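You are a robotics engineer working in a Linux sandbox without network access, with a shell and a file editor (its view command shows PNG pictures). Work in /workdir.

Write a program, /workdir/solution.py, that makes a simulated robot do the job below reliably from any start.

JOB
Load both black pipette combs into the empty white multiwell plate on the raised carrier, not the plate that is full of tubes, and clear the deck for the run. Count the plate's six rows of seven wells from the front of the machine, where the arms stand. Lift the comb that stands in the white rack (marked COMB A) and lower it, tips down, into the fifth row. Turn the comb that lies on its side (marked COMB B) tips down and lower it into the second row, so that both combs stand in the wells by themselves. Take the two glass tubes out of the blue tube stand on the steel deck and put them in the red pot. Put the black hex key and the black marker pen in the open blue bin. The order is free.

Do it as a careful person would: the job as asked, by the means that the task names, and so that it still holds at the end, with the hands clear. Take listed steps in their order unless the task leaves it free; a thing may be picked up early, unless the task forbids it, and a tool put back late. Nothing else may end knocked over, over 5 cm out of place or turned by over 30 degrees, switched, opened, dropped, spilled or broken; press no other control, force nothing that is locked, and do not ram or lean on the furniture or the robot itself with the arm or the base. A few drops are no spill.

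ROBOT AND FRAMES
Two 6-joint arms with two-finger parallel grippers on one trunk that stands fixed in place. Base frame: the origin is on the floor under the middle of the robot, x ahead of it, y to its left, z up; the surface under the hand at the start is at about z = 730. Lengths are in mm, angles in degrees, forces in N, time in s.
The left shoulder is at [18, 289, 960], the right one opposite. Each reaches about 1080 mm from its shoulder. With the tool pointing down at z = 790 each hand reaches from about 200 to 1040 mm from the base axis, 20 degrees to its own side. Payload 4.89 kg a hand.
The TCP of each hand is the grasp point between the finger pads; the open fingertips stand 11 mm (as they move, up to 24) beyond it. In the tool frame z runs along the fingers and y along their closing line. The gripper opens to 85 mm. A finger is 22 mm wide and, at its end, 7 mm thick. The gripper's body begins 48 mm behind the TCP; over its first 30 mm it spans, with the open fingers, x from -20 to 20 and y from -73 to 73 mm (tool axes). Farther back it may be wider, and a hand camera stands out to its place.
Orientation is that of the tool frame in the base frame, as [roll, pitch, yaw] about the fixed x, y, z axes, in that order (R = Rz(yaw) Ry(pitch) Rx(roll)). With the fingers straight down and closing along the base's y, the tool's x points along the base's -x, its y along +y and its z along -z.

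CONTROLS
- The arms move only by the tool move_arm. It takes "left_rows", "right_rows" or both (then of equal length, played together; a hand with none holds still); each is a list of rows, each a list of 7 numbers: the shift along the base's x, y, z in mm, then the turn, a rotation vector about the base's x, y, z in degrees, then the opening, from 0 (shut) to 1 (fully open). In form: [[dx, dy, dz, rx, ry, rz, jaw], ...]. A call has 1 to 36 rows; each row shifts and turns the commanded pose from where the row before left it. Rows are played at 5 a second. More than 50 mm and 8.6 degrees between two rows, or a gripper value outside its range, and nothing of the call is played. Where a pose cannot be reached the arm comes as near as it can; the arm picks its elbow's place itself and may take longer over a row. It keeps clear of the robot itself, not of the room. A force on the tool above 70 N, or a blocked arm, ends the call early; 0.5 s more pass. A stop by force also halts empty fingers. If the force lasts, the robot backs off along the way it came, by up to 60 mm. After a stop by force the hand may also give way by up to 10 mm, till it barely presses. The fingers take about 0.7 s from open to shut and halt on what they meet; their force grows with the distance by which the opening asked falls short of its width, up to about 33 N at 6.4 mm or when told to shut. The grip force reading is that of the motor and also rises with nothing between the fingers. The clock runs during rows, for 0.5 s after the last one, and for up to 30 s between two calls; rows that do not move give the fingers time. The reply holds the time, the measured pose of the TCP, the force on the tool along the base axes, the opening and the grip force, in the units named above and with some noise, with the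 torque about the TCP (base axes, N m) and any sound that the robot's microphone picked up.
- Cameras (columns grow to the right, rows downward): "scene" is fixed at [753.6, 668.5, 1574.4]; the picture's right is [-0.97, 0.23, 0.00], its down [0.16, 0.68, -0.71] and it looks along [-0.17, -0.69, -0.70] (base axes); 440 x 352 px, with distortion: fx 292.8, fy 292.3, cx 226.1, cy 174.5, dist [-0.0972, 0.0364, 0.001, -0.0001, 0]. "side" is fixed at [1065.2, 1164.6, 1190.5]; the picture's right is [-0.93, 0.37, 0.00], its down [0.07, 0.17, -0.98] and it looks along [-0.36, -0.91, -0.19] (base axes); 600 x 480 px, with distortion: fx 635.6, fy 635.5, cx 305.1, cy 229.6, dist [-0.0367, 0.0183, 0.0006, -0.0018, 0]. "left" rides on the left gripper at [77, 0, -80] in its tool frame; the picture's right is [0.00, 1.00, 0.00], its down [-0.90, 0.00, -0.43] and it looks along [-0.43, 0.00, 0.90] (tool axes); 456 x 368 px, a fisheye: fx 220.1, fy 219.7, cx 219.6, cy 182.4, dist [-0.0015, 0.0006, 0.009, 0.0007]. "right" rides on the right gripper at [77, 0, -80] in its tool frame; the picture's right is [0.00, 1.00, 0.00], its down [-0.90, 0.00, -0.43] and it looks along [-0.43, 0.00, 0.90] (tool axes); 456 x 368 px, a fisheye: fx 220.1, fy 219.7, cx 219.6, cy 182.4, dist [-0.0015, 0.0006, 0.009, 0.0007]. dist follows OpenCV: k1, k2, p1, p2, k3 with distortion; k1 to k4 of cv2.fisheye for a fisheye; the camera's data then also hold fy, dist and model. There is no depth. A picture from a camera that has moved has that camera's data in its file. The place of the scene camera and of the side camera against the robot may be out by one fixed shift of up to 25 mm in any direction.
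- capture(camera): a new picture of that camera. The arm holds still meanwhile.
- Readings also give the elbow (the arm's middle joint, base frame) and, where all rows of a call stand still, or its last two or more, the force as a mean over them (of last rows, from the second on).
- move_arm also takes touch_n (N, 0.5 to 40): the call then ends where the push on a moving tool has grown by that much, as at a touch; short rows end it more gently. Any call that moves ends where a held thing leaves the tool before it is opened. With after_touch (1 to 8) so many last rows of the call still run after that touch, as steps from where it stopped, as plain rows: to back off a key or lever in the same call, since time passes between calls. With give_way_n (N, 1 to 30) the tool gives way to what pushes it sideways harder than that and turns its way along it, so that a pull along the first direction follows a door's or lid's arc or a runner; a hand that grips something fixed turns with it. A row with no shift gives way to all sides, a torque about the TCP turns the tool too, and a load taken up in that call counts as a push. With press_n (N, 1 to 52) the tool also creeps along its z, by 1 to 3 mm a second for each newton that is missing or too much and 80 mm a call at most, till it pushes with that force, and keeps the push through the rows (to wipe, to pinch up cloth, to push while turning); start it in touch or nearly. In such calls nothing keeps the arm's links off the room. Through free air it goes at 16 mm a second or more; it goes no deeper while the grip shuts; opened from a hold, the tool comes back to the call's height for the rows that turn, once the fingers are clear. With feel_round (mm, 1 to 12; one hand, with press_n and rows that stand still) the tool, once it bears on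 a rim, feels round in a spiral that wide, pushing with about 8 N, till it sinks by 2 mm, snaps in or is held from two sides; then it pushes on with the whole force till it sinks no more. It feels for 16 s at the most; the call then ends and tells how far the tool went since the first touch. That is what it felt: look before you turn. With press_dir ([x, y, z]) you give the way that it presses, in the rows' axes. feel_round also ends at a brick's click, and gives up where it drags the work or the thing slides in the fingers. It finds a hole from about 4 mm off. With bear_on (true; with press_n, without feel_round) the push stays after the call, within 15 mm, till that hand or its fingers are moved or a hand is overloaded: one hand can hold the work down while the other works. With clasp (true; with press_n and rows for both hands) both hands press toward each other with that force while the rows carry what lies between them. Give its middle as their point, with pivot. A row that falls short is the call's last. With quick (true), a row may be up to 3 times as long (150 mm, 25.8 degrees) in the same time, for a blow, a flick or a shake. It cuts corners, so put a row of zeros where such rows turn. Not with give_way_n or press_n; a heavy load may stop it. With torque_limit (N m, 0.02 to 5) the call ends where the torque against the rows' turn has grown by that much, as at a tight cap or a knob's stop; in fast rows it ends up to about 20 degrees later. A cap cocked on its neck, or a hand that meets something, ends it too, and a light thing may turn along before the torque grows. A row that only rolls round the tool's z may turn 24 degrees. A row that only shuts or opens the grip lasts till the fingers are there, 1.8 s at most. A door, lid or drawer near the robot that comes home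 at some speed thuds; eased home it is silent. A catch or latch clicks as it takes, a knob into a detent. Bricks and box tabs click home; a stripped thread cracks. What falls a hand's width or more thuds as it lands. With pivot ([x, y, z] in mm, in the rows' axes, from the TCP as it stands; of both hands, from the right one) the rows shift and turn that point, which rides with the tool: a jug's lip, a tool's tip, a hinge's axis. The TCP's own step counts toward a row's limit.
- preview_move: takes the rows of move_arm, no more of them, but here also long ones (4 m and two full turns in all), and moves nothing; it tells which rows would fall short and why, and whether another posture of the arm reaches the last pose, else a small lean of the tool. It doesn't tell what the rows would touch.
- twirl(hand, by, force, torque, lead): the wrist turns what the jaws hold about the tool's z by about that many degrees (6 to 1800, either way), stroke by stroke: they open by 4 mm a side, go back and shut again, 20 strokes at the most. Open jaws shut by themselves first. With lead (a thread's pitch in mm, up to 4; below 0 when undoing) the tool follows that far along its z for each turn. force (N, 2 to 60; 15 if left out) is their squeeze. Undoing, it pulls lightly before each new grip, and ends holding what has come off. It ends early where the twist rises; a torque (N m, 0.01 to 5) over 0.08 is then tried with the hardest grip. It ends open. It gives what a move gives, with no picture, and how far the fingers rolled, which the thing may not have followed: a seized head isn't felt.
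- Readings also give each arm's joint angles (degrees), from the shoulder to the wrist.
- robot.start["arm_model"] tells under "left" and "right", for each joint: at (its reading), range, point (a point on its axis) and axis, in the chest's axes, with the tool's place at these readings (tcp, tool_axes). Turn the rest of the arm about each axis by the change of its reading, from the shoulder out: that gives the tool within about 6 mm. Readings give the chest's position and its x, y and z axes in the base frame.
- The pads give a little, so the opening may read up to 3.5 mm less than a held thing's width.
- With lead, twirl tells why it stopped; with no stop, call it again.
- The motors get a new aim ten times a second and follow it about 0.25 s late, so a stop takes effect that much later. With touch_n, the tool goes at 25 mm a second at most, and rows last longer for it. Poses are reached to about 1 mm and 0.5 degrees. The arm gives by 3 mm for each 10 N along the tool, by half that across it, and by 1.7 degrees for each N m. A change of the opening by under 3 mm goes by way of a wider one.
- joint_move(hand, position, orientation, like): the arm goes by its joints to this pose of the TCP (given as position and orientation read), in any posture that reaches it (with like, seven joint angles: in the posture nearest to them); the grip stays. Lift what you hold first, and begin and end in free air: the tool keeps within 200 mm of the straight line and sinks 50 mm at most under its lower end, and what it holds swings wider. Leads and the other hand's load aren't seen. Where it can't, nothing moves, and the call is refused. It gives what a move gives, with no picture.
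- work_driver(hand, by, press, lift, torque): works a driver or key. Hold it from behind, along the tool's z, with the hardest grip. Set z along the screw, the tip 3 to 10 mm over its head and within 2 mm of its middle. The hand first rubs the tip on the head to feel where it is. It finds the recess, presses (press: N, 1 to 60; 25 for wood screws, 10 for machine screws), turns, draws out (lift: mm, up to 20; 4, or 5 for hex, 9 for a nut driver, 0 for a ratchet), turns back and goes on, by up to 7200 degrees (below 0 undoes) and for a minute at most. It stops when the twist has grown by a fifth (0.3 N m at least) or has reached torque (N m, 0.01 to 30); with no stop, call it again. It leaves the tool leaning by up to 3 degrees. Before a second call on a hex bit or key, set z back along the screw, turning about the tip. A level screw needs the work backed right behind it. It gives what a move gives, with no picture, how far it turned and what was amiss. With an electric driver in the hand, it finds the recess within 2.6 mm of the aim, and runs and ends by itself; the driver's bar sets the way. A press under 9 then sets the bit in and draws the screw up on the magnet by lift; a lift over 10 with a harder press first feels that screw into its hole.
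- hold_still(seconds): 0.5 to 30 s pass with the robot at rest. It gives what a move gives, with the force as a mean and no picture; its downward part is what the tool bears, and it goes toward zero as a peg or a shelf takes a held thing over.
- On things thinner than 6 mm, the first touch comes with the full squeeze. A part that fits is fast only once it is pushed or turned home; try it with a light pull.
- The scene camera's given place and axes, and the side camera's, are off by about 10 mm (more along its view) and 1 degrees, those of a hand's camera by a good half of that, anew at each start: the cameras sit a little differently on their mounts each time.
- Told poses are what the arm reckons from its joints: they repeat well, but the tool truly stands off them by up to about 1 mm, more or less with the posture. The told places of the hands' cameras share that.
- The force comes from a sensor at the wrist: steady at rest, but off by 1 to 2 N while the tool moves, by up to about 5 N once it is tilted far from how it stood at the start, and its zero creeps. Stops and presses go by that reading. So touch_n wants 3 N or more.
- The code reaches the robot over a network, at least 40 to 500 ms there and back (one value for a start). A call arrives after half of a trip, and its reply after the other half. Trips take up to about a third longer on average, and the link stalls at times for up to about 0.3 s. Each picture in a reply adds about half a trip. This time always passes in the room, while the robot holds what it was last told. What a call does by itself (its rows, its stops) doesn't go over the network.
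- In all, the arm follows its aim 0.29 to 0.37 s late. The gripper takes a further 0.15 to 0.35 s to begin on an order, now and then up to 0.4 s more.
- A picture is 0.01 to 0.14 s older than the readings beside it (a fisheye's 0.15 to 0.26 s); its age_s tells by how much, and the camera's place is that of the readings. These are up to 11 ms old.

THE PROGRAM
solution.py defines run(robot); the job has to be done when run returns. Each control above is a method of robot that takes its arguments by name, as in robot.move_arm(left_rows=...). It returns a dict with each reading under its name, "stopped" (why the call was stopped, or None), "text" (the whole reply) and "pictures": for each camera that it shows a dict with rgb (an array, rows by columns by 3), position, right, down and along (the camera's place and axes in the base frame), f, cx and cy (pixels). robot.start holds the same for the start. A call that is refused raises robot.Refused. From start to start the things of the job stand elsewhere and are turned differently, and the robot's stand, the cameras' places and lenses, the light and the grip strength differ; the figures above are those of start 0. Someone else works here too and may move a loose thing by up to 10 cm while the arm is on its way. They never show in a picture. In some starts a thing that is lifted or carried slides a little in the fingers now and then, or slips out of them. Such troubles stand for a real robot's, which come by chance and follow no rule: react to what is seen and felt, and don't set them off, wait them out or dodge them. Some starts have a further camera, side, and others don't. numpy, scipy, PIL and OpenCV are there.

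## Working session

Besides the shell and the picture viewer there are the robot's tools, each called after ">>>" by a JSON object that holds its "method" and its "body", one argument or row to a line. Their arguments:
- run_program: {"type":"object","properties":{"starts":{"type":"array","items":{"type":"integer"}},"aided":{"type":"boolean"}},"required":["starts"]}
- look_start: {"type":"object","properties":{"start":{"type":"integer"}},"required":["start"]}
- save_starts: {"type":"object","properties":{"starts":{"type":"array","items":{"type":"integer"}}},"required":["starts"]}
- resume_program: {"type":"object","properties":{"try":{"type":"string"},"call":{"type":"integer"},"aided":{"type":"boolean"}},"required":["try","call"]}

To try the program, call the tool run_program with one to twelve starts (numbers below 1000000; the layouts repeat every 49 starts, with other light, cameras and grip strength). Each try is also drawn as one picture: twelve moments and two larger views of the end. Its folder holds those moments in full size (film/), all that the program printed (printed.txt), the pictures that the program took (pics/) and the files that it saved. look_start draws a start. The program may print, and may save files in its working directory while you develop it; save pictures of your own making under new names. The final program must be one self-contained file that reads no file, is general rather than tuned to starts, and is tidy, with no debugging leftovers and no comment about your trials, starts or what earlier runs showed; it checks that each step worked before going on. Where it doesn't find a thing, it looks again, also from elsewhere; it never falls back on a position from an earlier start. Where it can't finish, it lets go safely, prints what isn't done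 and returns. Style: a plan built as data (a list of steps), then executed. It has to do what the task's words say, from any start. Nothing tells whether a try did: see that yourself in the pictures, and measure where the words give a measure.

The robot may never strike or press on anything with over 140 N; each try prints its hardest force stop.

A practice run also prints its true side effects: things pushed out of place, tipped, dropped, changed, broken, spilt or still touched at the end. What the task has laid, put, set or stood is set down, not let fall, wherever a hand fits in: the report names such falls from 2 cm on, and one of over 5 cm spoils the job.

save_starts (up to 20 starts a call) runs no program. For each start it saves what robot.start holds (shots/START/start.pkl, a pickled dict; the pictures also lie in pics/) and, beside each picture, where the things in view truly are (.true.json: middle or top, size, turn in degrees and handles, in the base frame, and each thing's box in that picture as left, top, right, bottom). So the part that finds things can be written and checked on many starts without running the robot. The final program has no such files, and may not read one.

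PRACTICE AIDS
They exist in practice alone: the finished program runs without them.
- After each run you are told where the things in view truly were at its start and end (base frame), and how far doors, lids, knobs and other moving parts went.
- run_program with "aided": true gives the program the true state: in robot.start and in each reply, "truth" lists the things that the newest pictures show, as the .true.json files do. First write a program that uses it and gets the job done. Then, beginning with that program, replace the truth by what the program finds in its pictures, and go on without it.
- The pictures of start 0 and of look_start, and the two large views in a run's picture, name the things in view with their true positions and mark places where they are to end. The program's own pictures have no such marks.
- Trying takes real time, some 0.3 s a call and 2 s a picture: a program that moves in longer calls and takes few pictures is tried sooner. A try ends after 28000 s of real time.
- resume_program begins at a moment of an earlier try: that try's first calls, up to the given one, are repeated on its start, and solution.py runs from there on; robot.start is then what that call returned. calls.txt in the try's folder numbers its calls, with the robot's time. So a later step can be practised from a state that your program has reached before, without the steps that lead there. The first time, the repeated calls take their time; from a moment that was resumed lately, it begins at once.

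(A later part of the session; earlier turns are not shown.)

View /workdir/runs/031_start205/film.png

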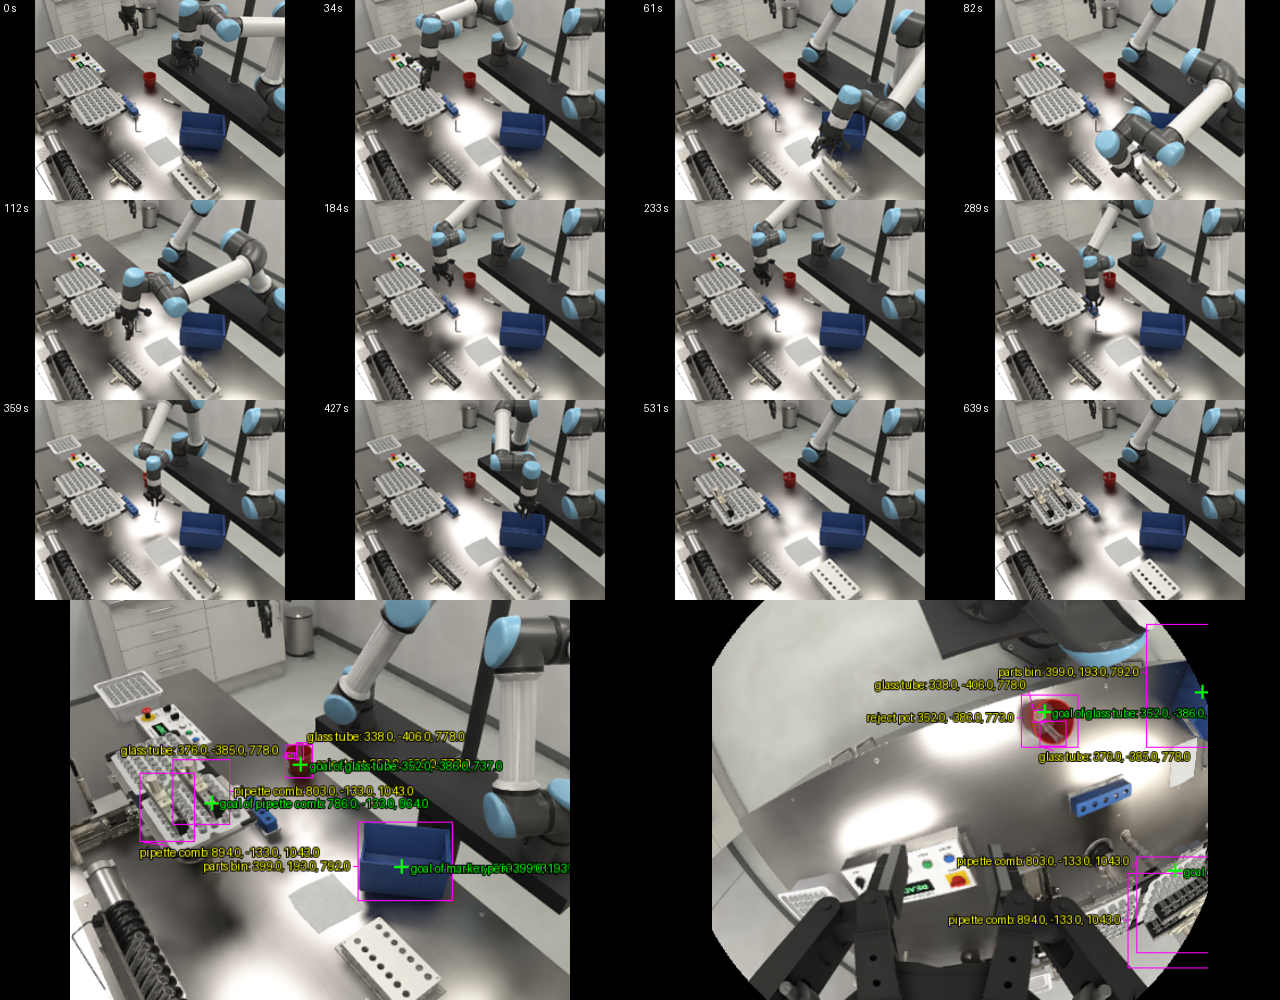

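```bash
cd /workdir && ls runs/031_start204 && cat runs/031_start204/calls.txt | sed -n 110,215p | cut -c1-200
```

```text
calls.txt
film
film.png
pics
printed.txt
solution.py
110 318.2 s move_arm
111 319.7 s move_arm
112 321.7 s move_arm
113 324.4 s move_arm
114 327.2 s move_arm
115 329.5 s move_arm
116 334.2 s move_arm
117 334.4 s capture
118 336.1 s move_arm
119 342.5 s move_arm
120 344.9 s move_arm
121 346.6 s move_arm
122 349.4 s move_arm
123 353.1 s move_arm
124 353.2 s capture
125 358.3 s move_arm
126 358.4 s capture
127 361.8 s move_arm
128 361.9 s capture
129 364.1 s move_arm
130 366.9 s move_arm
131 369.2 s move_arm
132 370.8 s move_arm
133 373.0 s move_arm
134 375.3 s move_arm
135 380.1 s move_arm
136 382.2 s move_arm
137 382.4 s capture
138 384.1 s move_arm
139 385.6 s move_arm
140 392.2 s move_arm
141 394.3 s move_arm
142 396.0 s move_arm
143 398.8 s move_arm
144 402.4 s move_arm
145 402.5 s capture
146 406.6 s move_arm
147 406.7 s capture
148 408.9 s move_arm
149 411.9 s move_arm
150 413.8 s move_arm
151 417.4 s move_arm
152 417.5 s capture
153 421.8 s move_arm
154 427.8 s move_arm
155 429.9 s move_arm
156 430.1 s capture
157 433.9 s move_arm
158 434.1 s capture
159 437.8 s move_arm
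160 443.9 s move_arm
161 445.7 s move_arm
162 447.6 s move_arm
163 450.3 s move_arm
164 450.4 s capture
165 456.9 s move_arm
166 464.7 s move_arm
167 464.8 s capture
168 471.1 s move_arm
169 471.2 s capture
170 474.1 s move_arm
171 476.8 s move_arm
172 478.8 s move_arm
173 481.3 s move_arm
174 484.3 s move_arm
175 484.4 s capture
176 489.4 s move_arm
177 489.5 s capture
178 492.3 s move_arm
179 495.3 s move_arm
180 497.2 s move_arm
181 500.8 s move_arm
182 502.5 s move_arm
183 504.9 s move_arm
184 508.5 s move_arm
185 508.6 s capture
186 513.5 s move_arm
187 513.6 s capture
188 516.4 s move_arm
189 519.4 s move_arm
190 521.3 s move_arm
191 529.3 s move_arm
192 529.4 s capture
193 534.3 s move_arm
194 537.9 s move_arm
195 540.2 s move_arm
196 540.3 s capture
197 544.3 s move_arm
198 544.4 s capture
199 548.5 s move_arm
200 554.5 s move_arm
201 556.2 s move_arm
202 558.2 s move_arm
203 566.7 s move_arm
204 568.4 s move_arm
205 574.4 s move_arm
206 574.5 s capture
207 577.4 s move_arm
208 577.5 s capture
209 584.1 s move_arm
```

```bash
cd /workdir && cat src/p6_job.py | sed -n 1,360p
```

```text
# ---------------------------------------------------------------- taking and putting

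def roomiest(options, room, enough, what):
    """The first option with enough room, or else the one with the most."""
    best = (0.0, None)
    for option in options:
        best = max(best, (room(option), option), key=lambda pair: pair[0])
        if best[0] >= enough:
            break
    if best[1] is None:
        raise Failed(f"no room for the hand {what}")
    return best[1]


def resting(point, orientation, width):
    """The tool pose whose fingertips, shut on this width, come down to a point and no lower."""
    sag = 11 * abs(orientation[2, 0]) + (width / 2 + 7) * abs(orientation[2, 1])
    return backed(shift(point + sag * Z) @ orientation, fingertip(width))


def approach(cell, arm, name, plan, opening, look_again, away=backed):
    """Stand over a thing with a grasp for it that a last picture from there has borne out."""
    cell.use(arm)
    for _ in range(4):
        before = cell.poses[name]
        grasp = plan(before)
        arm.opening = opening
        arm.travel(away(grasp, 100))
        if not look_again(arm.look()):
            cell.lose(name, before)
            raise Failed(f"the {name} is no longer there")
        distance, angle = apart(before, cell.poses[name])
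        if distance < 8 and angle < 6:
            return cell.poses[name] @ inverse(before) @ grasp
    raise Failed(f"the {name} keeps moving")


def close_in(arm, grasp):
    """Go down to a grasp, ready to stop if something is in the way."""
    arm.line(shift(0.5 * (arm.pose - grasp)[:3, 3]) @ grasp, 20)
    if not arm.feel(grasp, 7.0, 5.0):
        arm.trim(grasp)
    elif apart(arm.pose, grasp)[0] > 4:
        raise Failed("the fingers met something on the way")


def take(cell, arm, name, width, opening):
    """Shut the fingers on a thing toward an opening, and make sure that it is between them."""
    arm.grip(opening)
    if not arm.grips(width):
        raise Failed(f"the fingers missed the {name}")
    arm.held = Held(name, inverse(arm.pose) @ cell.poses[name], width, [cell.poses[name]])
    cell.note(name, None)


def carry(arm, curve, speed):
    """Take the held thing off its place along a curve of the tool, and remember the way back."""
    arm.held.way += [curve(part) @ arm.held.pose for part in np.linspace(0, 1, 9)[1:]]
    arm.follow(curve, speed)


def over(cell, arm, vessel, plan, height):
    """Carry the held thing over its place in a vessel that a last picture from there has borne out."""
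    for _ in range(4):
        if cell.poses[vessel] is None:
            cell.locate(vessel, arm)
        before, goal = cell.poses[vessel], plan()
        if goal is None:
            raise Failed(f"no room for the hand in the {vessel}")
        arm.travel(lifted(goal, height))
        if not cell.confirm(vessel, arm.look()):
            cell.locate(vessel, arm)
            continue
        distance, angle = apart(before, cell.poses[vessel])
        if distance < 8 and angle < 6:
            goal = cell.poses[vessel] @ inverse(before) @ goal
            arm.trim(lifted(goal, height))
            return goal
    raise Failed(f"the {vessel} keeps moving")


def lower(arm, goal, margin):
    """Lower the held thing until it rests on the floor of a vessel."""
    arm.held.free_at = arm.pose[2, 3]
    if not arm.feel(lifted(goal, margin), 8.0, 5.0):
        arm.feel(lifted(goal, -6), 3.5, 1.6)
    if arm.pose[2, 3] - goal[2, 3] > 25:
        raise Failed(f"the {arm.held.name} caught on something above the floor")


def let_go(cell, arm, spare, away):
    """Open the fingers by so much and draw the hand away; the thing is noted where it was let go."""
    held, arm.held = arm.held, None
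    cell.note(held.name, arm.pose @ held.pose)
    arm.grip(held.width + spare)
    arm.line(away(arm.pose), 20)


def leeway(arm, grasp, **options):
    """What a hand or load lacks of a good clearance where it starts; from there it need only get no closer."""
    return max(0.0, 10 - arm.room([grasp], **options))


def plan_slide(arm, name, pose, grasps, gap, places, suits):
    """(grasp in the thing's frame, place) to slide a thing over its surface to the first place that suits."""
    cell, points = arm.cell, THINGS[name].points
    free = dict(gap=gap, ignore=(cell.support(pose)[0], name))
    grasp = roomiest(grasps, lambda grasp: arm.room([backed(grasp, 100), grasp], **free), gap / 3, f"at the {name}")
    grip = inverse(pose) @ grasp
    load = apply(inverse(grip), points)
    cramped, crowded = leeway(arm, grasp, **free), leeway(arm, grasp, load=load, **free)
    started_on_wipe = cell.on_wipe(apply(pose, points))

    def passable(there):
        if cell.distance(apply(there, points[::3]), free["ignore"]) < 6:
            return False
        swept = np.vstack([apply(blend(grasp, there @ grip, part), load) for part in (0.25, 0.5, 0.75, 1.0)])
        return (started_on_wipe or not cell.on_wipe(swept)) \
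            and cell.distance(swept[::3], free["ignore"]) + crowded > 6 and arm.chain.solve(there @ grip) is not None

    def room(there):
        way = [grasp, there @ grip]
        return min(arm.room(way + [backed(way[1], 110)], **free) + cramped, arm.room(way, load=load, **free) + crowded)

    places = itertools.islice(filter(suits, filter(passable, places)), 40)
    return grip, roomiest(places, lambda there: room(there) - 6, 2, f"to slide the {name}")


def slide(cell, arm, there, spare):
    """Slide the held thing over the deck to a new pose, and leave it there."""
    start, goal = arm.pose, there @ inverse(arm.held.pose)
    carry(arm, lambda part: lifted(blend(start, goal, part), min(1.5, 12 * part, 12 - 12 * part)), 10)
    let_go(cell, arm, spare, lambda pose: backed(pose, 110))


def put_back(cell, arm):
    """Take the held thing back the way it came, and set it down."""
    *way, top = [pose @ inverse(arm.held.pose) for pose in arm.held.way]
    if arm.held.free_at > arm.pose[2, 3]:
        arm.line(lifted(arm.pose, arm.held.free_at - arm.pose[2, 3]), 14)
    try:
        arm.travel(top)
    except Failed:
        way = [lifted(arm.pose, DECK - arm.pose[2, 3])]
    for pose in way[::-1]:
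        if arm.feel(pose, 10.0):
            break
    let_go(cell, arm, 14, lambda pose: backed(pose, 100))


def recover(cell):
    """After a failed step: set down what is held, and get both hands clear."""
    for arm in (cell.left, cell.right):
        try:
            if arm.held:
                put_back(cell, arm)
            elif arm.clearance(arm.joints) < 20 or arm.pose[2, 3] < DECK + 100:
                if arm.gap > arm.opening + 1:
                    arm.grip(arm.gap + 6)
                arm.line(backed(arm.pose, 90), 14)
        except (Failed, cell.robot.Refused) as trouble:
            print(f"{arm.side} arm: {trouble}")


# ---------------------------------------------------------------- pen and key into the bin

class Hold:
    """How to take a thing that lies flat: the points and directions of its bars, its thickness,
    the opening to ask for, and the (lean, roll) of the hand with which it can be lifted or only slid."""

    def __init__(self, bars, width, opening, lifting, sliding):
        self.bars, self.width, self.opening = bars, width, opening
        self.lifting, self.sliding = list(lifting), list(sliding)
        self.gap = width + 9

    def grasps(self, pose, slants):
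        """Grasps with the fingertips on the deck, the most upright and central ones first."""
        options = []
        for (rank, (point, along)), flip, (lean, roll) in itertools.product(enumerate(self.bars), (0, 180), slants):
            orientation = pointing(bearing(pose[:3, :3] @ along) + flip, lean) @ turn(X, roll)
            options.append((abs(lean) + 12 * rank + 2.5 * abs(roll),
                            resting(np.r_[apply(pose, point)[:2], DECK + 0.8], orientation, self.width)))
        return [grasp for _, grasp in sorted(options, key=lambda option: option[0])]


LEANS = (0, 10, -10, 18, -18, 26, -26, 34, -34, 45, -45)
KEY_CORNER = (44.6, 0, 0)
HOLDS = {"pen": Hold([((x, 0, 0), X) for x in (3, 25, -20, 45, -45)], 17.0, 13.0,
                     itertools.product(LEANS[:7], (0, 12, -12)),
                     itertools.product(LEANS, (0, 12, -12, 21, -21, 30, -30))),
         "key": Hold([((x, 0, 0), X) for x in (14, 22, -15, -34)] + [((44.6, 22, 0), Y)], 5.5, 3.5,
                     [(0, 0)], itertools.product(LEANS, [0]))}


def place_in_bin(cell, arm, name, held, width):
    """(room, tool pose) that lays the thing on the bin's floor with the hand clear of the walls."""
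    points, options = apply(held, THINGS[name].points), []
    lean = np.degrees(np.arctan(held[0, 2] / held[2, 2]))          # of the tool, when the thing is level
    for heading, slope, x in itertools.product((180, 0), (0, -8, 8), range(-70, 71, 14)):
        orientation = pointing(heading, lean + slope)
        spread = apply(orientation, points)
        goal = cell.poses["bin"] @ shift(x, 0, FLOOR - spread[:, 2].min()) @ orientation
        joints = arm.chain.solve(goal)
        if joints is not None:
            room = arm.clearance(joints, width + 11, points, ("deck", "pen", "key"))
            beside = arm.clearance(joints, width + 11, points, ("deck", "bin", name))
            options.append((min(room, 4) + 0.1 * min(beside, 8) - 0.1 * abs(slope) - 0.001 * abs(x), room, goal))
    for _, room, goal in sorted(options, key=lambda option: -option[0])[:8]:
        if arm.room([lifted(goal, 150), goal], gap=width, load=points, ignore=("deck", "pen", "key")) > room - 1:
            return room, goal
    return -np.inf, None


def rocking(grasp, key):
    """The tool's curve that rocks an upright pinch toward the key's corner, with the fingertips on the deck."""
    tip = apply(grasp, (0, 0, fingertip(0)))
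    axis = np.cross(Z, grasp[:3, 0]) * np.sign(grasp[:3, 0] @ (apply(key, KEY_CORNER) - tip))
    return lambda part: lifted(turned(grasp, tip, axis, 15 * part), 11 * np.sin(np.radians(15 * part)) - 0.5)


def lifting_room(arm, name, pose, grasp):
    way = [backed(grasp, 100), grasp] + [rocking(grasp, pose)(1.0)] * (name == "key")
    return arm.room(way, gap=HOLDS[name].gap, ignore=("deck", name)) - 2.5


def lifting_grasp(cell, arm, name, pose):
    """A grasp across a thing that lies on the deck, from which it can also be laid in the bin."""
    hold = HOLDS[name]

    def room(grasp):
        here = lifting_room(arm, name, pose, grasp)
        return here if here <= 0 else min(here, 3 * place_in_bin(cell, arm, name, inverse(grasp) @ pose, hold.width)[0])

    return roomiest(hold.grasps(pose, hold.lifting), room, 9, f"at the {name}")


def pinch(cell, arm, name, plan):
    """Shut the fingers on a flat thing while their tips bear on the deck; the pose at which they met it."""
    hold = HOLDS[name]
    grasp = approach(cell, arm, name, plan, hold.gap, lambda view: cell.confirm(name, view))
    close_in(arm, lifted(grasp, 6))
    arm.feel(lifted(grasp, -5), 4.0, 1.0)
    touch = arm.pose
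    if touch[2, 3] > grasp[2, 3] + 3.5:
        raise Failed(f"the fingers came down on top of the {name}")
    arm.press(2.5)
    take(cell, arm, name, hold.width, hold.opening)
    return touch


def seat_key(arm, touch):
    """The pads first hold the key by two edges; rocking them rolls it onto its flats, which hold well."""
    across_edges, curve = arm.gap, rocking(touch, arm.pose @ arm.held.pose)
    for _ in range(2):
        arm.follow(curve, 10, settle=2)
        arm.follow(lambda part: curve(1 - part), 10, settle=2)
        if arm.gap < across_edges - 0.4:
            break


def slide_clear(cell, arm, name):
    """Slide a flat thing away from what keeps the hand from lifting it."""
    hold, pose = HOLDS[name], cell.poses[name]
    steps = sorted(itertools.product(range(-200, 201, 20), repeat=2), key=np.linalg.norm)[1:]
    grip, there = plan_slide(
        arm, name, pose, hold.grasps(pose, hold.sliding), hold.gap, [shift(*step, 0) @ pose for step in steps],
        lambda there: any(lifting_room(arm, name, there, grasp) > 15 for grasp in hold.grasps(there, [(0, 0)])[:2]))
    pinch(cell, arm, name, lambda now: now @ grip)
    slide(cell, arm, there, 8)


def within_bin(cell, points):
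    return (np.abs(apply(inverse(cell.poses["bin"]), points)[..., :2]) < (112, 69)).all(-1)


def lies_in_bin(cell, name):
    """Look into the bin for a thing."""
    thing, arm = THINGS[name], cell.use(cell.right)
    for spin in (0, 70, -70):
        view = cell.look_at(arm, apply(cell.poses["bin"], (0, 0, FLOOR)), 280, spin)
        if view and cell.confirm("bin", view):
            fits = [thing.spot(cell.covered(name, [view]), rest, DECK + FLOOR,
                               lambda points: within_bin(cell, points)) for rest in thing.rests]
            if cell.accept(name, *best_fit(fits), 0.8):
                return True
    return False


def stow(cell, name):
    """Take the pen or the key from the deck and lay it in the bin."""
    if cell.poses["bin"] is None:
        cell.locate("bin")
    if within_bin(cell, cell.whereabouts(name)) and lies_in_bin(cell, name):
        return
    try:
        cell.locate(name)
    except Lost:
        if lies_in_bin(cell, name):
            return
        raise
    arm, width = cell.use(cell.arm_for(name)), HOLDS[name].width
    try:
        lifting_grasp(cell, arm, name, cell.poses[name])
    except Failed:
        slide_clear(cell, arm, name)
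    touch = pinch(cell, arm, name, lambda pose: lifting_grasp(cell, arm, name, pose))
    if name == "key":
        seat_key(arm, touch)
    start = arm.pose
    carry(arm, lambda part: backed(start, 100 * part), 20)
    lower(arm, over(cell, arm, "bin", lambda: place_in_bin(cell, arm, name, arm.held.pose, width)[1], 150), 10)
    let_go(cell, arm, 11, lambda pose: lifted(pose, 150))
    if not lies_in_bin(cell, name):
        raise Failed(f"the {name} is not to be seen in the bin")


# ---------------------------------------------------------------- tubes into the pot

STAND_HOLES = [(0, 36.0 * k, 11) for k in range(-2, 3)]          # where a tube's tip rests


def fit_tube(cell, views, guess):
    """(score, pose) of a tube that stands in a hole near a guess."""
    return TUBE.shape.search(cell.covered("tube", views), guess, [0.7, 0.7, 1, 3, 3, 0], guess @ shift(0, 0, 25))


def tube_in_stand(cell, arm):
    """Look from two sides for a tube in the stand; True if there is one."""
    stand = cell.locate("stand", arm)
    views = [arm.look_from(viewpoint(apply(stand, (0, 0, 70)), distance, pointing(heading, lean))
                           for lean in (12, 24) for distance in (200, 250)) for heading in (-35, 35)]
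    fits = [fit_tube(cell, list(filter(None, views)), stand @ shift(hole)) for hole in STAND_HOLES]
    return cell.accept("tube", *best_fit(fits))


def draw_tube(cell, arm):
    """Take a tube by its flange and draw it out of the stand."""
    def plan(pose):
        options = [resting(apply(pose, (0, 0, 78)), pointing(heading, lean), 23)
                   for lean in (0, 10, 20) for heading in (0, 30, -30, 60, -60, 90, -90)]
        return roomiest(options, lambda grasp: arm.room([backed(grasp, 100), grasp], gap=44, ignore=("tube",)),
                        15, "at the tube")

    close_in(arm, approach(cell, arm, "tube", plan, 44, lambda view: cell.accept(
        "tube", *fit_tube(cell, [view], cell.poses["tube"]), 0.7)))
    take(cell, arm, "tube", 23, 18.5)
    start = arm.pose
    carry(arm, lambda part: lifted(start, 100 * part), 12)


def find_lying_tube(cell, arm):
    """The pose of a tube that has fallen on the deck."""
    def tubes_near(point, distance, spins, reach):
        views = list(filter(None, [cell.look_at(arm, point, distance, spin) for spin in spins]))
        for view in views:
            view.covers = cell.around("tube") + cell.obstacles.get("pen", []) + cell.obstacles.get("key", [])
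        return lying_tubes(views, point, reach)
```

```bash
cd /workdir && cat src/p6_job.py | sed -n 360,700p
```

```text
    for point in cell.lookouts("tube"):
        for rough, guess in tubes_near(point, 330, (0, 70), 200)[:2]:
            if rough > 0.32:
                likeness, pose = tubes_near(apply(guess, TUBE.middle), 230, (-50, 0, 50), 40)[0]
                if likeness > 0.45:
                    return pose
    raise Lost("a tube is nowhere to be seen")


def pick_up_tube(cell, arm):
    """Take a lying tube aslant, so that one end of it can go down into the pot."""
    found = find_lying_tube(cell, arm)

    def room(option):
        pose, grasp = option
        here = arm.room([backed(grasp, 100), grasp], gap=30, ignore=("deck", "tube"))
        return here if here <= 0 else min(here, place_in_pot(cell, arm, inverse(grasp) @ pose, 15)[0])

    pose, grasp = roomiest([(pose, resting(np.r_[apply(pose, (0, 0, 72 + 0.3 * lean))[:2], DECK + 2.5],
                                           pointing(bearing(pose[:3, 2]), lean), 15))
                            for lean in (-50, -40, -30, -20, -10)
                            for pose in (found, found @ shift(0, 0, 92) @ turn(X, 180))], room, 8, "at the lying tube")
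    cell.note("tube", pose)
    arm.opening = 30
    arm.travel(backed(grasp, 100))
    close_in(arm, grasp)
    take(cell, arm, "tube", 15, 10.0)
    carry(arm, lambda part: backed(grasp, 100 * part), 14)


def place_in_pot(cell, arm, held, width):
    """(room, tool pose) that stands a tube in the pot as low as the hand fits, leaning away from the one before."""
    side, best = (-1) ** cell.tubes_in_pot, (0.0, None)
    for height, flip, lean, heading in itertools.product((0, 12, 24), (0, 180), (7, 16, 25, 34, 42),
                                                         (0, 30, -30, 60, -60, 90, -90, 135, -135, 180)):
        goal = (cell.poses["pot"] @ turn(Z, heading) @ shift(max(17 - 1.15 * lean, -27) * side, 0, FLOOR + height)
                @ turn(Y, lean * side) @ turn(Z, flip - bearing(-held[0, :3])) @ inverse(held))
        way, hand = [lifted(goal, 110), goal], dict(gap=width + 8, load=np.zeros((0, 3)))
        joints = arm.chain.solve(goal) if goal[2, 2] < -0.7 else None
        if joints is not None and 6 * arm.clearance(joints, ignore=("deck", "tube"), **hand) > best[0]:
            room = min(arm.room(way, ignore=("deck", "pot", "tube"), **hand),
                       6 * arm.room(way, ignore=("deck", "tube"), **hand))
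            best = max(best, (room, goal), key=lambda option: option[0])
            if room > 12:
                break
    return best


def one_more_in_pot(cell, arm):
    """Look whether more of the pot's red inside is paled by glass than before."""
    for spin in (0, 70):
        view = cell.look_at(arm, apply(cell.poses["pot"], (0, 0, 80)), 190, spin)
        if view and cell.confirm("pot", view):
            mouth = box_points((-40, -40, 80), (40, 40, 80), 1.0)
            mouth = apply(cell.poses["pot"], mouth[np.hypot(mouth[:, 0], mouth[:, 1]) < 40])
            colours = pick(view.layers(1.0), view.project(mouth[view.shows(mouth)]))
            pale = np.mean(colours[:, RED] < 0.45 * colours[:, GREY])
            if pale > cell.glass_in_pot + 0.035:
                cell.tubes_in_pot, cell.glass_in_pot = cell.tubes_in_pot + 1, pale
                return True
    return False


def discard_tube(cell):
    """Put one more tube into the pot: from the stand, or from the deck if it has fallen."""
    arm = cell.use(cell.right)
    if cell.poses["pot"] is None:
        cell.locate("pot", arm)
    if "tube" in cell.lost and one_more_in_pot(cell, arm):
        return
    (draw_tube if tube_in_stand(cell, arm) else pick_up_tube)(cell, arm)
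    lower(arm, over(cell, arm, "pot", lambda: place_in_pot(cell, arm, arm.held.pose, arm.held.width)[1], 110), 15)
    let_go(cell, arm, 8, lambda pose: lifted(pose, 110))
    pose = cell.poses["tube"]
    cell.note("tube", None)
    if not one_more_in_pot(cell, arm):
        cell.lose("tube", pose)
        raise Failed("the tube is not to be seen in the pot")


# ---------------------------------------------------------------- combs into the plate

HOVER = WELL_TOP - WELL_BOTTOM + 22


def seats(cell, row):
    """Frames to stand a comb in, the best first: its row, or the rack to take it anew from there.

    A comb leans toward its back plate, so both combs should have it on the same side.
    """
    in_rack = cell.rack @ shift(-RACK_ROWS, 0, -RACK_DEPTH)
    return [frame @ turn(Z, facing) for facing in (0, 180) for frame in (cell.row(row), in_rack)]


def seat_room(arm, name, held, frame, spare=12):
    """The room that the arm has to stand a comb, held so, in a frame, with some reach to spare."""
    points, goal = apply(held, COMB.points), frame @ inverse(held)
    if arm.chain.solve(arm.farther(lifted(goal, HOVER), spare)) is None:
        return -np.inf
    above = arm.room([lifted(goal, HOVER + 30), lifted(goal, HOVER)], gap=25, load=points, ignore=(name,))
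    return above if above <= 0 else min(above, arm.room([lifted(goal, HOVER), goal, backed(goal, 70)],
                                                        gap=45, load=points[:0], ignore=(name,)))


def take_standing(cell, name, row):
    """Draw a comb straight up out of the holes it stands in; (arm, frame to stand it in)."""
    def room(option):
        grip, frame = option
        grasp = cell.poses[name] @ grip
        here = arm.room([backed(grasp, 100), grasp, lifted(grasp, 120)], gap=55, ignore=(name,))
        return here if here <= 0 else min(here, seat_room(arm, name, inverse(grip), frame))

    arm = cell.use(cell.right)
    grip, frame = roomiest([(shift(HANDLE_X, 0, 147) @ pointing(heading + facing, lean),
                             cell.row(row) @ turn(Z, facing)) for facing in (0, 180)
                            for lean in (45, 55, 35, 65) for heading in (30, 20, 40, 10)], room, 15, f"at {name}")
    close_in(arm, approach(cell, arm, name, lambda pose: pose @ grip, 55, lambda view: cell.accept(
        name, *cell.standing(name, [view], cell.poses[name]), 0.85)))
    take(cell, arm, name, 25, 0)
    start, comb = arm.pose, arm.pose @ arm.held.pose
    pivot, axis = apply(comb, (0, 0, 18)), unit(np.cross(comb[:3, 2], Z))
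    carry(arm, lambda part: lifted(turned(start, pivot, axis, tilt(comb) * min(1.0, 4 * part)), 120 * part), 12)
    return arm, frame


def lying_grasp(cell, pose, lean, roll=0):
    """A grasp from above on the handle of a lying comb, leaning toward its end and rolled about it."""
    orientation = turn(pose[:3, 2], roll) @ pointing(bearing(pose[:3, 2]), lean + 90 - tilt(pose))
    tips = apply(pose, (HANDLE_X, 0, 136 + 0.27 * abs(lean))) + 10 * orientation[:3, 2]
    return resting(np.r_[tips[:2], max(tips[2] - 5, cell.support(pose)[1] + 2)], orientation, 25)


def tipping(cell, pose, grasp):
    """The tool's curve that tips a lying comb up, borne by the deck at first, and then lifts it."""
    middle, axis = apply(pose, (HANDLE_X, 0, 83)), unit(np.cross(pose[:3, 2], Z))
    spare = 2 if COMB.lowest(pose) < DECK + 3 and abs(tilt(pose) - 88) < 6 else 60
    lift = 120 if cell.support(pose)[0] == "deck" else 0

    def curve(part):
        comb = turned(pose, middle, axis, tilt(pose) * part)
        rise = COMB.lowest(pose) - COMB.lowest(comb) + spare * part
        return lifted(comb, rise + lift * max(0.0, (part - 0.55) / 0.45) ** 1.5) @ inverse(pose) @ grasp

    return curve


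def tipping_room(arm, name, pose, slant):
    grasp = lying_grasp(arm.cell, pose, *slant)
    if arm.chain.solve(lifted(grasp, 100)) is None:
        return -np.inf
    way = list(map(tipping(arm.cell, pose, grasp), np.linspace(0, 1, 7)))
    free, load = dict(gap=40, ignore=(arm.cell.support(pose)[0], name)), apply(inverse(grasp) @ pose, COMB.points)
    room = arm.room([lifted(grasp, 100)] + way, **free)
    return room if room <= 0 else min(room, 6 + arm.room(way, load=load, **free) + leeway(arm, grasp, load=load, **free))


def glass_grasps(cell, pose):
    """Grasps on one tube of a lying comb, for when its handle is out of reach."""
    for lean, y, spin in itertools.product((0, 12, 24, 36, 48, 60, -15, -30), sorted(WELLS.holes[:7, 1], key=abs), (0, 180)):
        orientation = pointing(bearing(pose[:3, 2]), lean + 90 - tilt(pose), spin)
        tips = apply(pose, (0, y, 39 if lean >= 0 else 33)) + 5 * orientation[:3, 2]
        yield resting(np.r_[tips[:2], max(tips[2] - 4, cell.support(pose)[1] + 2)], orientation, 14.6)


def slide_comb(cell, arm, name, slant):
    """Slide a lying comb to where the arm can tip it up, or at least take its handle; True if there is a way."""
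    pose = cell.poses[name]
    surface = cell.support(pose)[0]
    moves = sorted(itertools.product(range(-350, 151, 25), range(-150, 201, 25), range(-180, 180, 15)),
                   key=lambda move: np.hypot(1.3 * move[0], move[1]) + abs(move[2]))
    places = [shift(dx, dy, 0) @ turned(pose, apply(pose, COMB.middle), Z, swing) for dx, dy, swing in moves]
    if surface == "carrier":
        places = [there for there in places if np.abs(apply(inverse(cell.plate) @ there, (0, 0, 85))[:2]).max() < 80]

    def can_tip(there):
        return all(tipping_room(arm, name, arm.farther(there, more), slant) > 15 for more in (12, 0))

    def can_take(there):
        grasp = lying_grasp(cell, there, 0)
        return arm.room([backed(grasp, 100), grasp], gap=45, ignore=(surface, name)) > 20

    ways = [([lying_grasp(cell, pose, lean) for lean in (0, 8, 16, 22, 28, -10, -22, -35, -50)], 25, 45, 0, can_tip),
            ([] if can_take(pose) else glass_grasps(cell, pose), 14.6, 18, 10, can_take)]
    for grasps, width, gap, opening, suits in ways:
        try:
            grip, there = plan_slide(arm, name, pose, grasps, gap, places, suits)
        except Failed:
            continue
        close_in(arm, approach(cell, arm, name, lambda now: now @ grip, gap, lambda view: cell.confirm(name, view)))
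        take(cell, arm, name, width, opening)
        slide(cell, arm, there, gap - width)
        return True
    return False


def take_lying(cell, name, row):
    """Turn a lying comb tips down by its handle; (arm, frame to stand it in).

    If it lies out of reach for that, it is only slid to a better place, and the result is None.
    """
    pose, near = cell.poses[name], cell.arm_for(name)
    sliding = (False, True) if cell.on_wipe(apply(pose, COMB.points)) else (True,)
    for may_slide, frame, arm in itertools.product(sliding, seats(cell, row), (near, cell.other(near))):
        rooms = {(lean, roll): seat_room(arm, name, inverse(lying_grasp(cell, pose, lean, roll)) @ pose, frame)
                 for leans in ((-16, -20), (-35,), (-50,)) for roll in (0, 6, -6, 11, -11) for lean in leans}
        slants = sorted((slant for slant in rooms if rooms[slant] > 2), key=lambda slant: -min(rooms[slant], 12))
        for slant in slants:
            if tipping_room(arm, name, pose, slant) > 8:
                close_in(arm, approach(cell, arm, name, lambda now: lying_grasp(cell, now, *slant), 40,
                                       lambda view: cell.confirm(name, view), lifted))
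                take(cell, arm, name, 25, 0)
                carry(arm, tipping(cell, arm.pose @ arm.held.pose, arm.pose), 12)
                return arm, frame
        if may_slide and slants and slide_comb(cell, arm, name, slants[0]):
            return None
    raise Failed(f"no way to take {name} as it lies")


def measure_held_comb(arm):
    """See how the comb sits in the fingers now: its handle can slide, swing and spin between the pads."""
    view, held, handle = arm.look(), arm.held.pose, np.array([HANDLE_X, 0, 145])
    pinch = shift(apply(held, handle) * (X + Z)) @ turn(Y, bearing(held[[2, 0], 2]))
    about = arm.pose @ pinch
    moves = np.array(list(itertools.product((0, -3, 3, -6, 6), [0], (0, 3, 6, *range(-3, -28, -3)),
                                            [0], sorted(range(-15, 16, 3), key=abs), (0, -5, 5))), float)
    trials = moved(about @ turn(Z, bearing(held[:3, 0] @ pinch[:3, :3])) @ shift(-handle), moves, about)
    starts = [0]
    for k in np.argsort(-COMB.shape.agreement([view], trials, 0.4)):
        if len(starts) < 6 and np.abs(moves[starts] - moves[k]).sum(1).min() > 8.5:
            starts.append(k)
    score, pose = best_fit(COMB.shape.search([view], trials[k], [2, 0.4, 2, 0.3, 2, 3], about) for k in starts)
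    if score < COMB.least:
        arm.stay()
        raise Failed(f"{arm.held.name} is not to be seen in the hand")
    arm.held.pose = inverse(arm.pose) @ pose


def seat(arm, frame):
    """Lower the held comb into a row of holes until its tips rest on their bottoms."""
    measure_held_comb(arm)
    if seat_room(arm, arm.held.name, arm.held.pose, frame, 0) <= 0:
        raise Failed("no room for the hand over the holes")
    arm.travel(lifted(frame, HOVER + 15) @ inverse(arm.held.pose))
    for dx, dy in ((0, 0), (0, 0), (2.5, 0), (-2.5, 0), (0, 2.5), (0, -2.5), (5, 0), (-5, 0)):
        aim = shift(dx, dy, 0) @ frame
        for _ in range(3):
            measure_held_comb(arm)
            distance, angle = apart(arm.pose @ arm.held.pose, lifted(aim, HOVER))
            arm.line(lifted(aim, HOVER) @ inverse(arm.held.pose), 10, settle=2)
            if distance < 2 and angle < 1.5:
                break
        goal = aim @ inverse(arm.held.pose)
        arm.trim(lifted(goal, HOVER))
        arm.held.free_at = arm.pose[2, 3]
        arm.feel(lifted(goal, -8), 6.0, 2.5)
        if arm.pose[2, 3] - goal[2, 3] < 6:
            return
        arm.line(lifted(goal, HOVER), 8, settle=2)
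    raise Failed("the tips do not go into the holes")


def stands_in_row(cell, name, row):
    """Look whether a comb stands in its row, down to the bottom of the wells."""
    frame = cell.row(row)
    if np.linalg.norm((cell.whereabouts(name) - frame[:3, 3])[:2]) > 60:
        return False
    arm = cell.use(cell.arm_for(name))
    for spin in (0, 40, -40):
        view = cell.look_at(arm, apply(frame, (0, 0, 100)), 230, spin)
        if view:
            score, pose = best_fit(cell.standing(name, [view], frame @ turn(Z, facing) @ turn(Y, 6))
                                   for facing in (0, 180))
            miss = np.abs(apply(inverse(frame), pose[:3, 3]))
            if (miss < (8, 6, 6)).all() and tilt(pose) < 13 and cell.accept(name, score, pose, 0.85):
                return True
    return False


def load_comb(cell, name, row):
    """Bring a comb, wherever it stands or lies, to stand in its row."""
    for _ in range(6):
        if stands_in_row(cell, name, row):
            return
        if cell.poses.get(name) is None or tilt(cell.poses[name]) > 45:
            cell.locate(name)
        taken = (take_standing if tilt(cell.poses[name]) <= 45 else take_lying)(cell, name, row)
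        if taken:
            seat(*taken)
            let_go(cell, taken[0], 20, lambda pose: backed(pose, 70))
    raise Failed(f"{name} is not seen standing in row {row}")


# ---------------------------------------------------------------- the plan

# (title, action, its arguments, whether the later steps depend on it)
PLAN = [("find the empty plate", Cell.find_plate, (), True),
        ("find the rack", Cell.find_rack, (), True),
        ("survey the deck", Cell.survey, (), True),
        ("first tube into the pot", discard_tube, (), False),
        ("second tube into the pot", discard_tube, (), False),
        ("hex key into the bin", stow, ("key",), False),
        ("marker pen into the bin", stow, ("pen",), False),
        ("comb A into the fifth row", load_comb, ("comb A", 5), False),
        ("comb B into the second row", load_comb, ("comb B", 2), False),
        ("comb A still in its row", load_comb, ("comb A", 5), False),
        ("left hand clear", lambda cell: cell.park(cell.left), (), False),
        ("right hand clear", lambda cell: cell.park(cell.right), (), False)]


def attempt(cell, title, action, arguments):
    """Try a step up to eight times, or until two searches have failed; True if it worked."""
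    left = 8
    while left > 0:
        try:
            action(cell, *arguments)
            print(f"done: {title}")
            return True
        except (Failed, cell.robot.Refused, ArithmeticError, ValueError) as trouble:
            print(f"{title}: {trouble}")
            left -= 4 if isinstance(trouble, Lost) else 1
            recover(cell)
    return False


def run(robot):
    cell, undone = Cell(robot), []
    for number, (title, action, arguments, vital) in enumerate(PLAN):
        if not attempt(cell, title, action, arguments):
            undone.append(title)
            if vital:
                undone += [step[0] for step in PLAN[number + 1:]]
                break
    print("not done: " + "; ".join(undone) if undone else "the job is done")
```

```bash
cd /workdir && ls runs/031_start204/pics | tr '\n' ' '; echo; ls runs/031_start205/pics | tr '\n' ' '; echo; ls runs/031_start204/film; grep -n "def " dev/lib.py; cat dev/spy.py; cat dev/tr.sh
```

```text
000_left.json 000_left.png 000_right.json 000_right.png 000_scene.json 000_scene.png 000_side.json 000_side.png 005_right.json 005_right.png 007_right.json 007_right.png 010_right.json 010_right.png 012_right.json 012_right.png 015_right.json 015_right.png 017_right.json 017_right.png 020_right.json 020_right.png 024_right.json 024_right.png 029_left.json 029_left.png 031_left.json 031_left.png 035_left.json 035_left.png 038_left.json 038_left.png 041_left.json 041_left.png 044_left.json 044_left.png 046_left.json 046_left.png 049_left.json 049_left.png 052_left.json 052_left.png 055_left.json 055_left.png 059_right.json 059_right.png 062_right.json 062_right.png 064_right.json 064_right.png 066_right.json 066_right.png 070_right.json 070_right.png 072_right.json 072_right.png 074_right.json 074_right.png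 077_right.json 077_right.png 085_right.json 085_right.png 092_right.json 092_right.png 094_right.json 094_right.png 097_right.json 097_right.png 099_right.json 099_right.png 101_right.json 101_right.png 109_right.json 109_right.png 116_right.json 116_right.png 119_right.json 119_right.png 122_right.json 122_right.png 134_right.json 134_right.png 146_right.json 146_right.png 154_right.json 154_right.png 156_right.json 156_right.png 158_right.json 158_right.png 168_right.json 168_right.png 177_right.json 177_right.png 180_right.json 180_right.png 185_right.json 185_right.png 190_right.json 190_right.png 192_right.json 192_right.png 198_right.json 198_right.png 202_left.json 202_left.png 204_left.json 204_left.png 211_left.json 211_left.png 213_left.json 213_left.png 222_left.json 222_left.png 224_left.json 224_left.png 229_left.json 229_left.png 234_left.json 234_left.png 236_left.json 236_left.png 245_right.json 245_right.png 247_right.json 247_right.png 
000_left.json 000_left.png 000_right.json 000_right.png 000_scene.json 000_scene.png 000_side.json 000_side.png 004_right.json 004_right.png 006_right.json 006_right.png 008_right.json 008_right.png 011_right.json 011_right.png 014_right.json 014_right.png 016_right.json 016_right.png 019_right.json 019_right.png 023_right.json 023_right.png 028_left.json 028_left.png 031_left.json 031_left.png 035_left.json 035_left.png 038_left.json 038_left.png 041_left.json 041_left.png 044_left.json 044_left.png 046_left.json 046_left.png 050_left.json 050_left.png 053_left.json 053_left.png 056_left.json 056_left.png 060_right.json 060_right.png 063_right.json 063_right.png 065_right.json 065_right.png 067_right.json 067_right.png 071_right.json 071_right.png 073_right.json 073_right.png 075_right.json 075_right.png 078_right.json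 078_right.png 086_right.json 086_right.png 094_right.json 094_right.png 097_right.json 097_right.png 099_right.json 099_right.png 101_right.json 101_right.png 103_right.json 103_right.png 111_right.json 111_right.png 119_right.json 119_right.png 121_right.json 121_right.png 125_right.json 125_right.png 136_right.json 136_right.png 146_right.json 146_right.png 148_right.json 148_right.png 150_right.json 150_right.png 159_right.json 159_right.png 162_right.json 162_right.png 171_right.json 171_right.png 174_right.json 174_right.png 176_right.json 176_right.png 187_right.json 187_right.png 194_right.json 194_right.png 196_right.json 196_right.png 198_right.json 198_right.png 208_right.json 208_right.png 214_right.json 214_right.png 217_right.json 217_right.png 223_right.json 223_right.png 227_right.json 227_right.png 230_right.json 230_right.png 236_right.json 236_right.png 240_left.json 240_left.png 242_left.json 242_left.png 251_left.json 251_left.png 253_left.json 253_left.png 258_left.json 258_left.png 263_left.json 263_left.png 265_left.json 265_left.png 273_right.json 273_right.png 275_right.json 275_right.png 
00_0s.png
01_27s.png
02_51s.png
03_81s.png
04_110s.png
05_148s.png
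06_217s.png
07_260s.png
08_327s.png
09_407s.png
10_481s.png
11_584s.png
6:def toolpose(state, side):
8:def loadlog(run):
12:def mkview(e,mount=None):
15:def montage(ims,out,cols=3):
23:def big(view,sc=2):
25:def dots(im,px,sc=2,col=(255,0,0),r=1):
30:def overlay(view,shape,pose,sc=3,thin=.5,crop=True,im=None,r=.8,margin=20):
38:def oldviews(run,M):
46:def ortho(v,P,ar,br,sc=5,step=10):
57:def closeness(S,views,pose,sig=.8):
63:def tune(make,P,groups,steps=(1.5,.7,.3),only=None,sig=.8):
65:    def cost(P):
81:def views_of(run,M=None):
86:def truths(v,name): return [t for t in (v.truth or []) if t['name']==name]
87:def save(im,name='tmp/a.png'): cv2.imwrite('/workdir/'+name,im[:,:,::-1])
88:def recal(run):
93:def comb_true(t):
96:    def __init__(s,start): s.start=start
97:def cell_at(run,k):


# ======================= development logging =======================
import pickle, time as _time, traceback as _tb, inspect as _insp
LOG, TRACE = [], []
def _where():
    skip = ('_where', 'capture', 'move_arm', '_play', 'follow', '<lambda>', '<listcomp>', '<genexpr>', 'run', '_run', 'spied', 'look', 'look_from')
    f, names = _insp.currentframe(), []
    while f is not None and f.f_code.co_name != '_run' and len(names) < 12:
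        if f.f_code.co_name == 'run': break
        if f.f_code.co_name not in skip: names.append(f.f_code.co_name)
        f = f.f_back
    return '/'.join(names[::-1])
def _r(v, n=1): return np.round(np.array(v, float), n).tolist()
def _p(pose): return f"{_r(pose[:3,3])} yaw{bearing(pose[:3,0]):.1f} z{_r(pose[:3,2],3)}"
class Spy:
    def __init__(s, robot):
        s.r, s.start, s.last, s.Refused, s.n, s.truth, s.cell = robot, robot.start, robot.start, robot.Refused, 0, robot.start.get('truth'), None
    def move_arm(s, **k):
        side = 'left' if 'left_rows' in k else 'right'
        s.n += 1
        s.last = o = s.r.move_arm(**k)
        TRACE.append(f"{s.n} t{o['time']:.0f} {side[0]} {_where()} n{len(k[side+'_rows'])} -> {_r(o[side+'_position'])} F{_r(o[side+'_contact_force'])} T{_r(o[side+'_wrist_torque'],2)} gap{o[side+'_finger_gap']} g{o[side+'_grasp_force']}" + (f" STOP {o['stopped'][:70]}" if o['stopped'] else '') + ''.join(f" {key}={o[key]}" for key in o if 'sound' in key or 'hear' in key) + ''.join(' !!' + l[:130] for l in o['text'].splitlines() if 'out of reach' in l or 'short' in l))
        return o
    def hold_still(s, **k):
        s.n += 1
        s.last = o = s.r.hold_still(**k)
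        TRACE.append(f"{s.n} t{o['time']:.0f} hold {_where()} L{_r(o['left_contact_force'])} R{_r(o['right_contact_force'])}")
        return o
    def capture(s, camera):
        s.n += 1
        o = s.r.capture(camera=camera)
        s.truth = o.get('truth')
        c = s.cell
        LOG.append(dict(cam=camera, pic=o['pictures'][camera], state={k: v for k, v in s.last.items() if k not in ('pictures', 'arm_model', 'truth')},
                        truth=o.get('truth'), tag=_where(), call=s.n, poses=dict(c.poses), plate=c.plate, rack=c.rack,
                        mounts=dict(left=c.left.mount, right=c.right.mount), held={a.side: (a.held.name, a.held.pose.copy()) for a in (c.left, c.right) if a.held}))
        TRACE.append(f"{s.n} PIC{len(LOG)-1} {camera} {_where()}")
        return o
_TRUE = {'comb A': 'pipette comb', 'comb B': 'pipette comb', 'tube': 'glass tube', 'pot': 'reject pot', 'bin': 'parts bin', 'pen': 'marker pen', 'key': 'hex key'}
_MID = {'comb A': (10, 0, 80.5), 'comb B': (10, 0, 80.5), 'tube': (0, 0, 46), 'pot': (0, 0, 43), 'bin': (0, 0, 62.5), 'pen': (0, 0, 9), 'key': (0, 15.5, 2.5)}
def _err(name, pose):
    T = [t for t in (SPY.truth or []) if t['name'] == _TRUE.get(name)]
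    if not T or pose is None: return ''
    c = apply(pose, _MID[name]); t = min(T, key=lambda t: np.linalg.norm(c - t['centre']))
    s = f" ERR{_r(c - t['centre'])} tyaw{t['yaw']} tilt{t['tilt']}/{angle_between(pose[:3,2],Z):.1f}"
    if name.startswith('comb'): s += f" dyaw{(bearing(pose[:3,1])-t['yaw']+90)%180-90:.1f} H{_r(apply(pose,(HANDLE_X,0,140))-t['handles'][0])}"
    return s
def _wrap(owner, name, show):
    plain = owner[name] if isinstance(owner, dict) else getattr(owner, name)
    def spied(*a, **k):
        t = _time.process_time(); out = plain(*a, **k)
        if name == 'standing' and 'in_rack' in _where(): return out
        TRACE.append(f"      {name}: {show(out, *a)} cpu{_time.process_time()-t:.1f}"); return out
    if isinstance(owner, dict): owner[name] = spied
    else: setattr(owner, name, spied)
_name = lambda th: [n for n in THINGS if THINGS[n] is th][0]
_wrap(Cell, 'note', lambda o, c, n, p: f"{n} {None if p is None else _p(p)}{_err(n, p)}")
_wrap(Thing, 'spot', lambda o, th, *a: f"{_name(th)} {o[0]:.2f}")
_wrap(Cell, 'standing', lambda o, c, n, *a: f"{n} {o[0]:.2f} {_p(o[1])}{_err(n, o[1])}")
_wrap(Grid, 'calibrate', lambda o, *a: f"{_p(o[0])} {_r(o[1],2)}")
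_wrap(globals(), 'fit_tube', lambda o, *a: f"{o[0]:.2f}{_err('tube', o[1])}")
_wrap(globals(), 'measure_held_comb', lambda o, a, *r: f"{_p(a.pose @ a.held.pose)}{_err(a.held.name, a.pose @ a.held.pose)}")
_wrap(globals(), 'one_more_in_pot', lambda o, c, a: f"{o} {c.glass_in_pot:.3f}")
_wrap(globals(), 'lying_tubes', lambda o, *a: ' '.join(f"{s:.2f}{_r(apply(p, TUBE.middle),0)}" for s, p in o[:3]))
_wrap(Cell, 'in_rack', lambda o, c, n, *a: f"{n} {o[0]:.2f} {_p(o[1])}{_err(n, o[1])}")
_wrap(Cell, 'across_rack', lambda o, c, n, *a: f"{n} {o[0]:.2f} {_p(o[1])}{_err(n, o[1])}")
_wrap(Cell, 'accept', lambda o, c, n, sc, *a: f'{n} {sc:.2f} {o}')
_score = Shape.score
def _scored(sh, views, pose):
    v = _score(sh, views, pose)
    if False: TRACE.append(f"        score {v:.2f}")
    return v
Shape.score = _scored
_print = print
def print(*a):
    TRACE.append('## ' + ' '.join(map(str, a)))
    if not str(a[0]).startswith('done:'): _print(f"[{SPY.n}]", *a)
_init = Cell.__init__
def _cellinit(c, robot): _init(c, robot); robot.cell = c
Cell.__init__ = _cellinit
_run = run
def run(robot):
    global SPY
    SPY = Spy(robot)
    try: _run(SPY)
    except Exception: _print(_tb.format_exc()[-900:])
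    finally:
        pickle.dump(dict(log=LOG, start={k: v for k, v in robot.start.items()}), open('log.pkl', 'wb'))
        open('trace.txt', 'w').write('\n'.join(TRACE) + '\n')
#!/bin/bash
# tr.sh RUN FROM TO : trace between call numbers
awk -v a=$2 -v b=$3 '/^[0-9]+ /{n=$1} n>=a && n<=b' /workdir/runs/$1/trace.txt | sed 's/load_comb\///; s/stopped in row/row/; s/ cpu0\.0//; s/(right hand)//; s/(left hand)//; s/the force on the tool changed by as.*/touch/; s/z\[-\?0\.0, -\?0\.0, 1\.0\]//; s/, / /g' | cut -c1-${4:-190}
```

```bash
cd /workdir && cat > dev/mont.py <<'E'
import sys, cv2, numpy as np, glob
run=sys.argv[1]; ims=[]
for n in sys.argv[2:]:
    f=glob.glob(f'runs/{run}/pics/{int(n):03d}_*.png')[0]
    im=cv2.imread(f); im=cv2.resize(im,(456,368)); cv2.putText(im,n,(5,20),0,.6,(0,255,255),2); ims.append(im)
while len(ims)%3: ims.append(ims[0]*0)
cv2.imwrite('tmp/a.png',np.vstack([np.hstack(ims[i:i+3]) for i in range(0,len(ims),3)]))
E
python3 dev/mont.py 031_start204 202 204 211 213 222 224; cp tmp/a.png tmp/b.png; python3 dev/mont.py 031_start205 125 136 146 148 150 159 162 171 174 176 187 194
```

```text
(no output)
```

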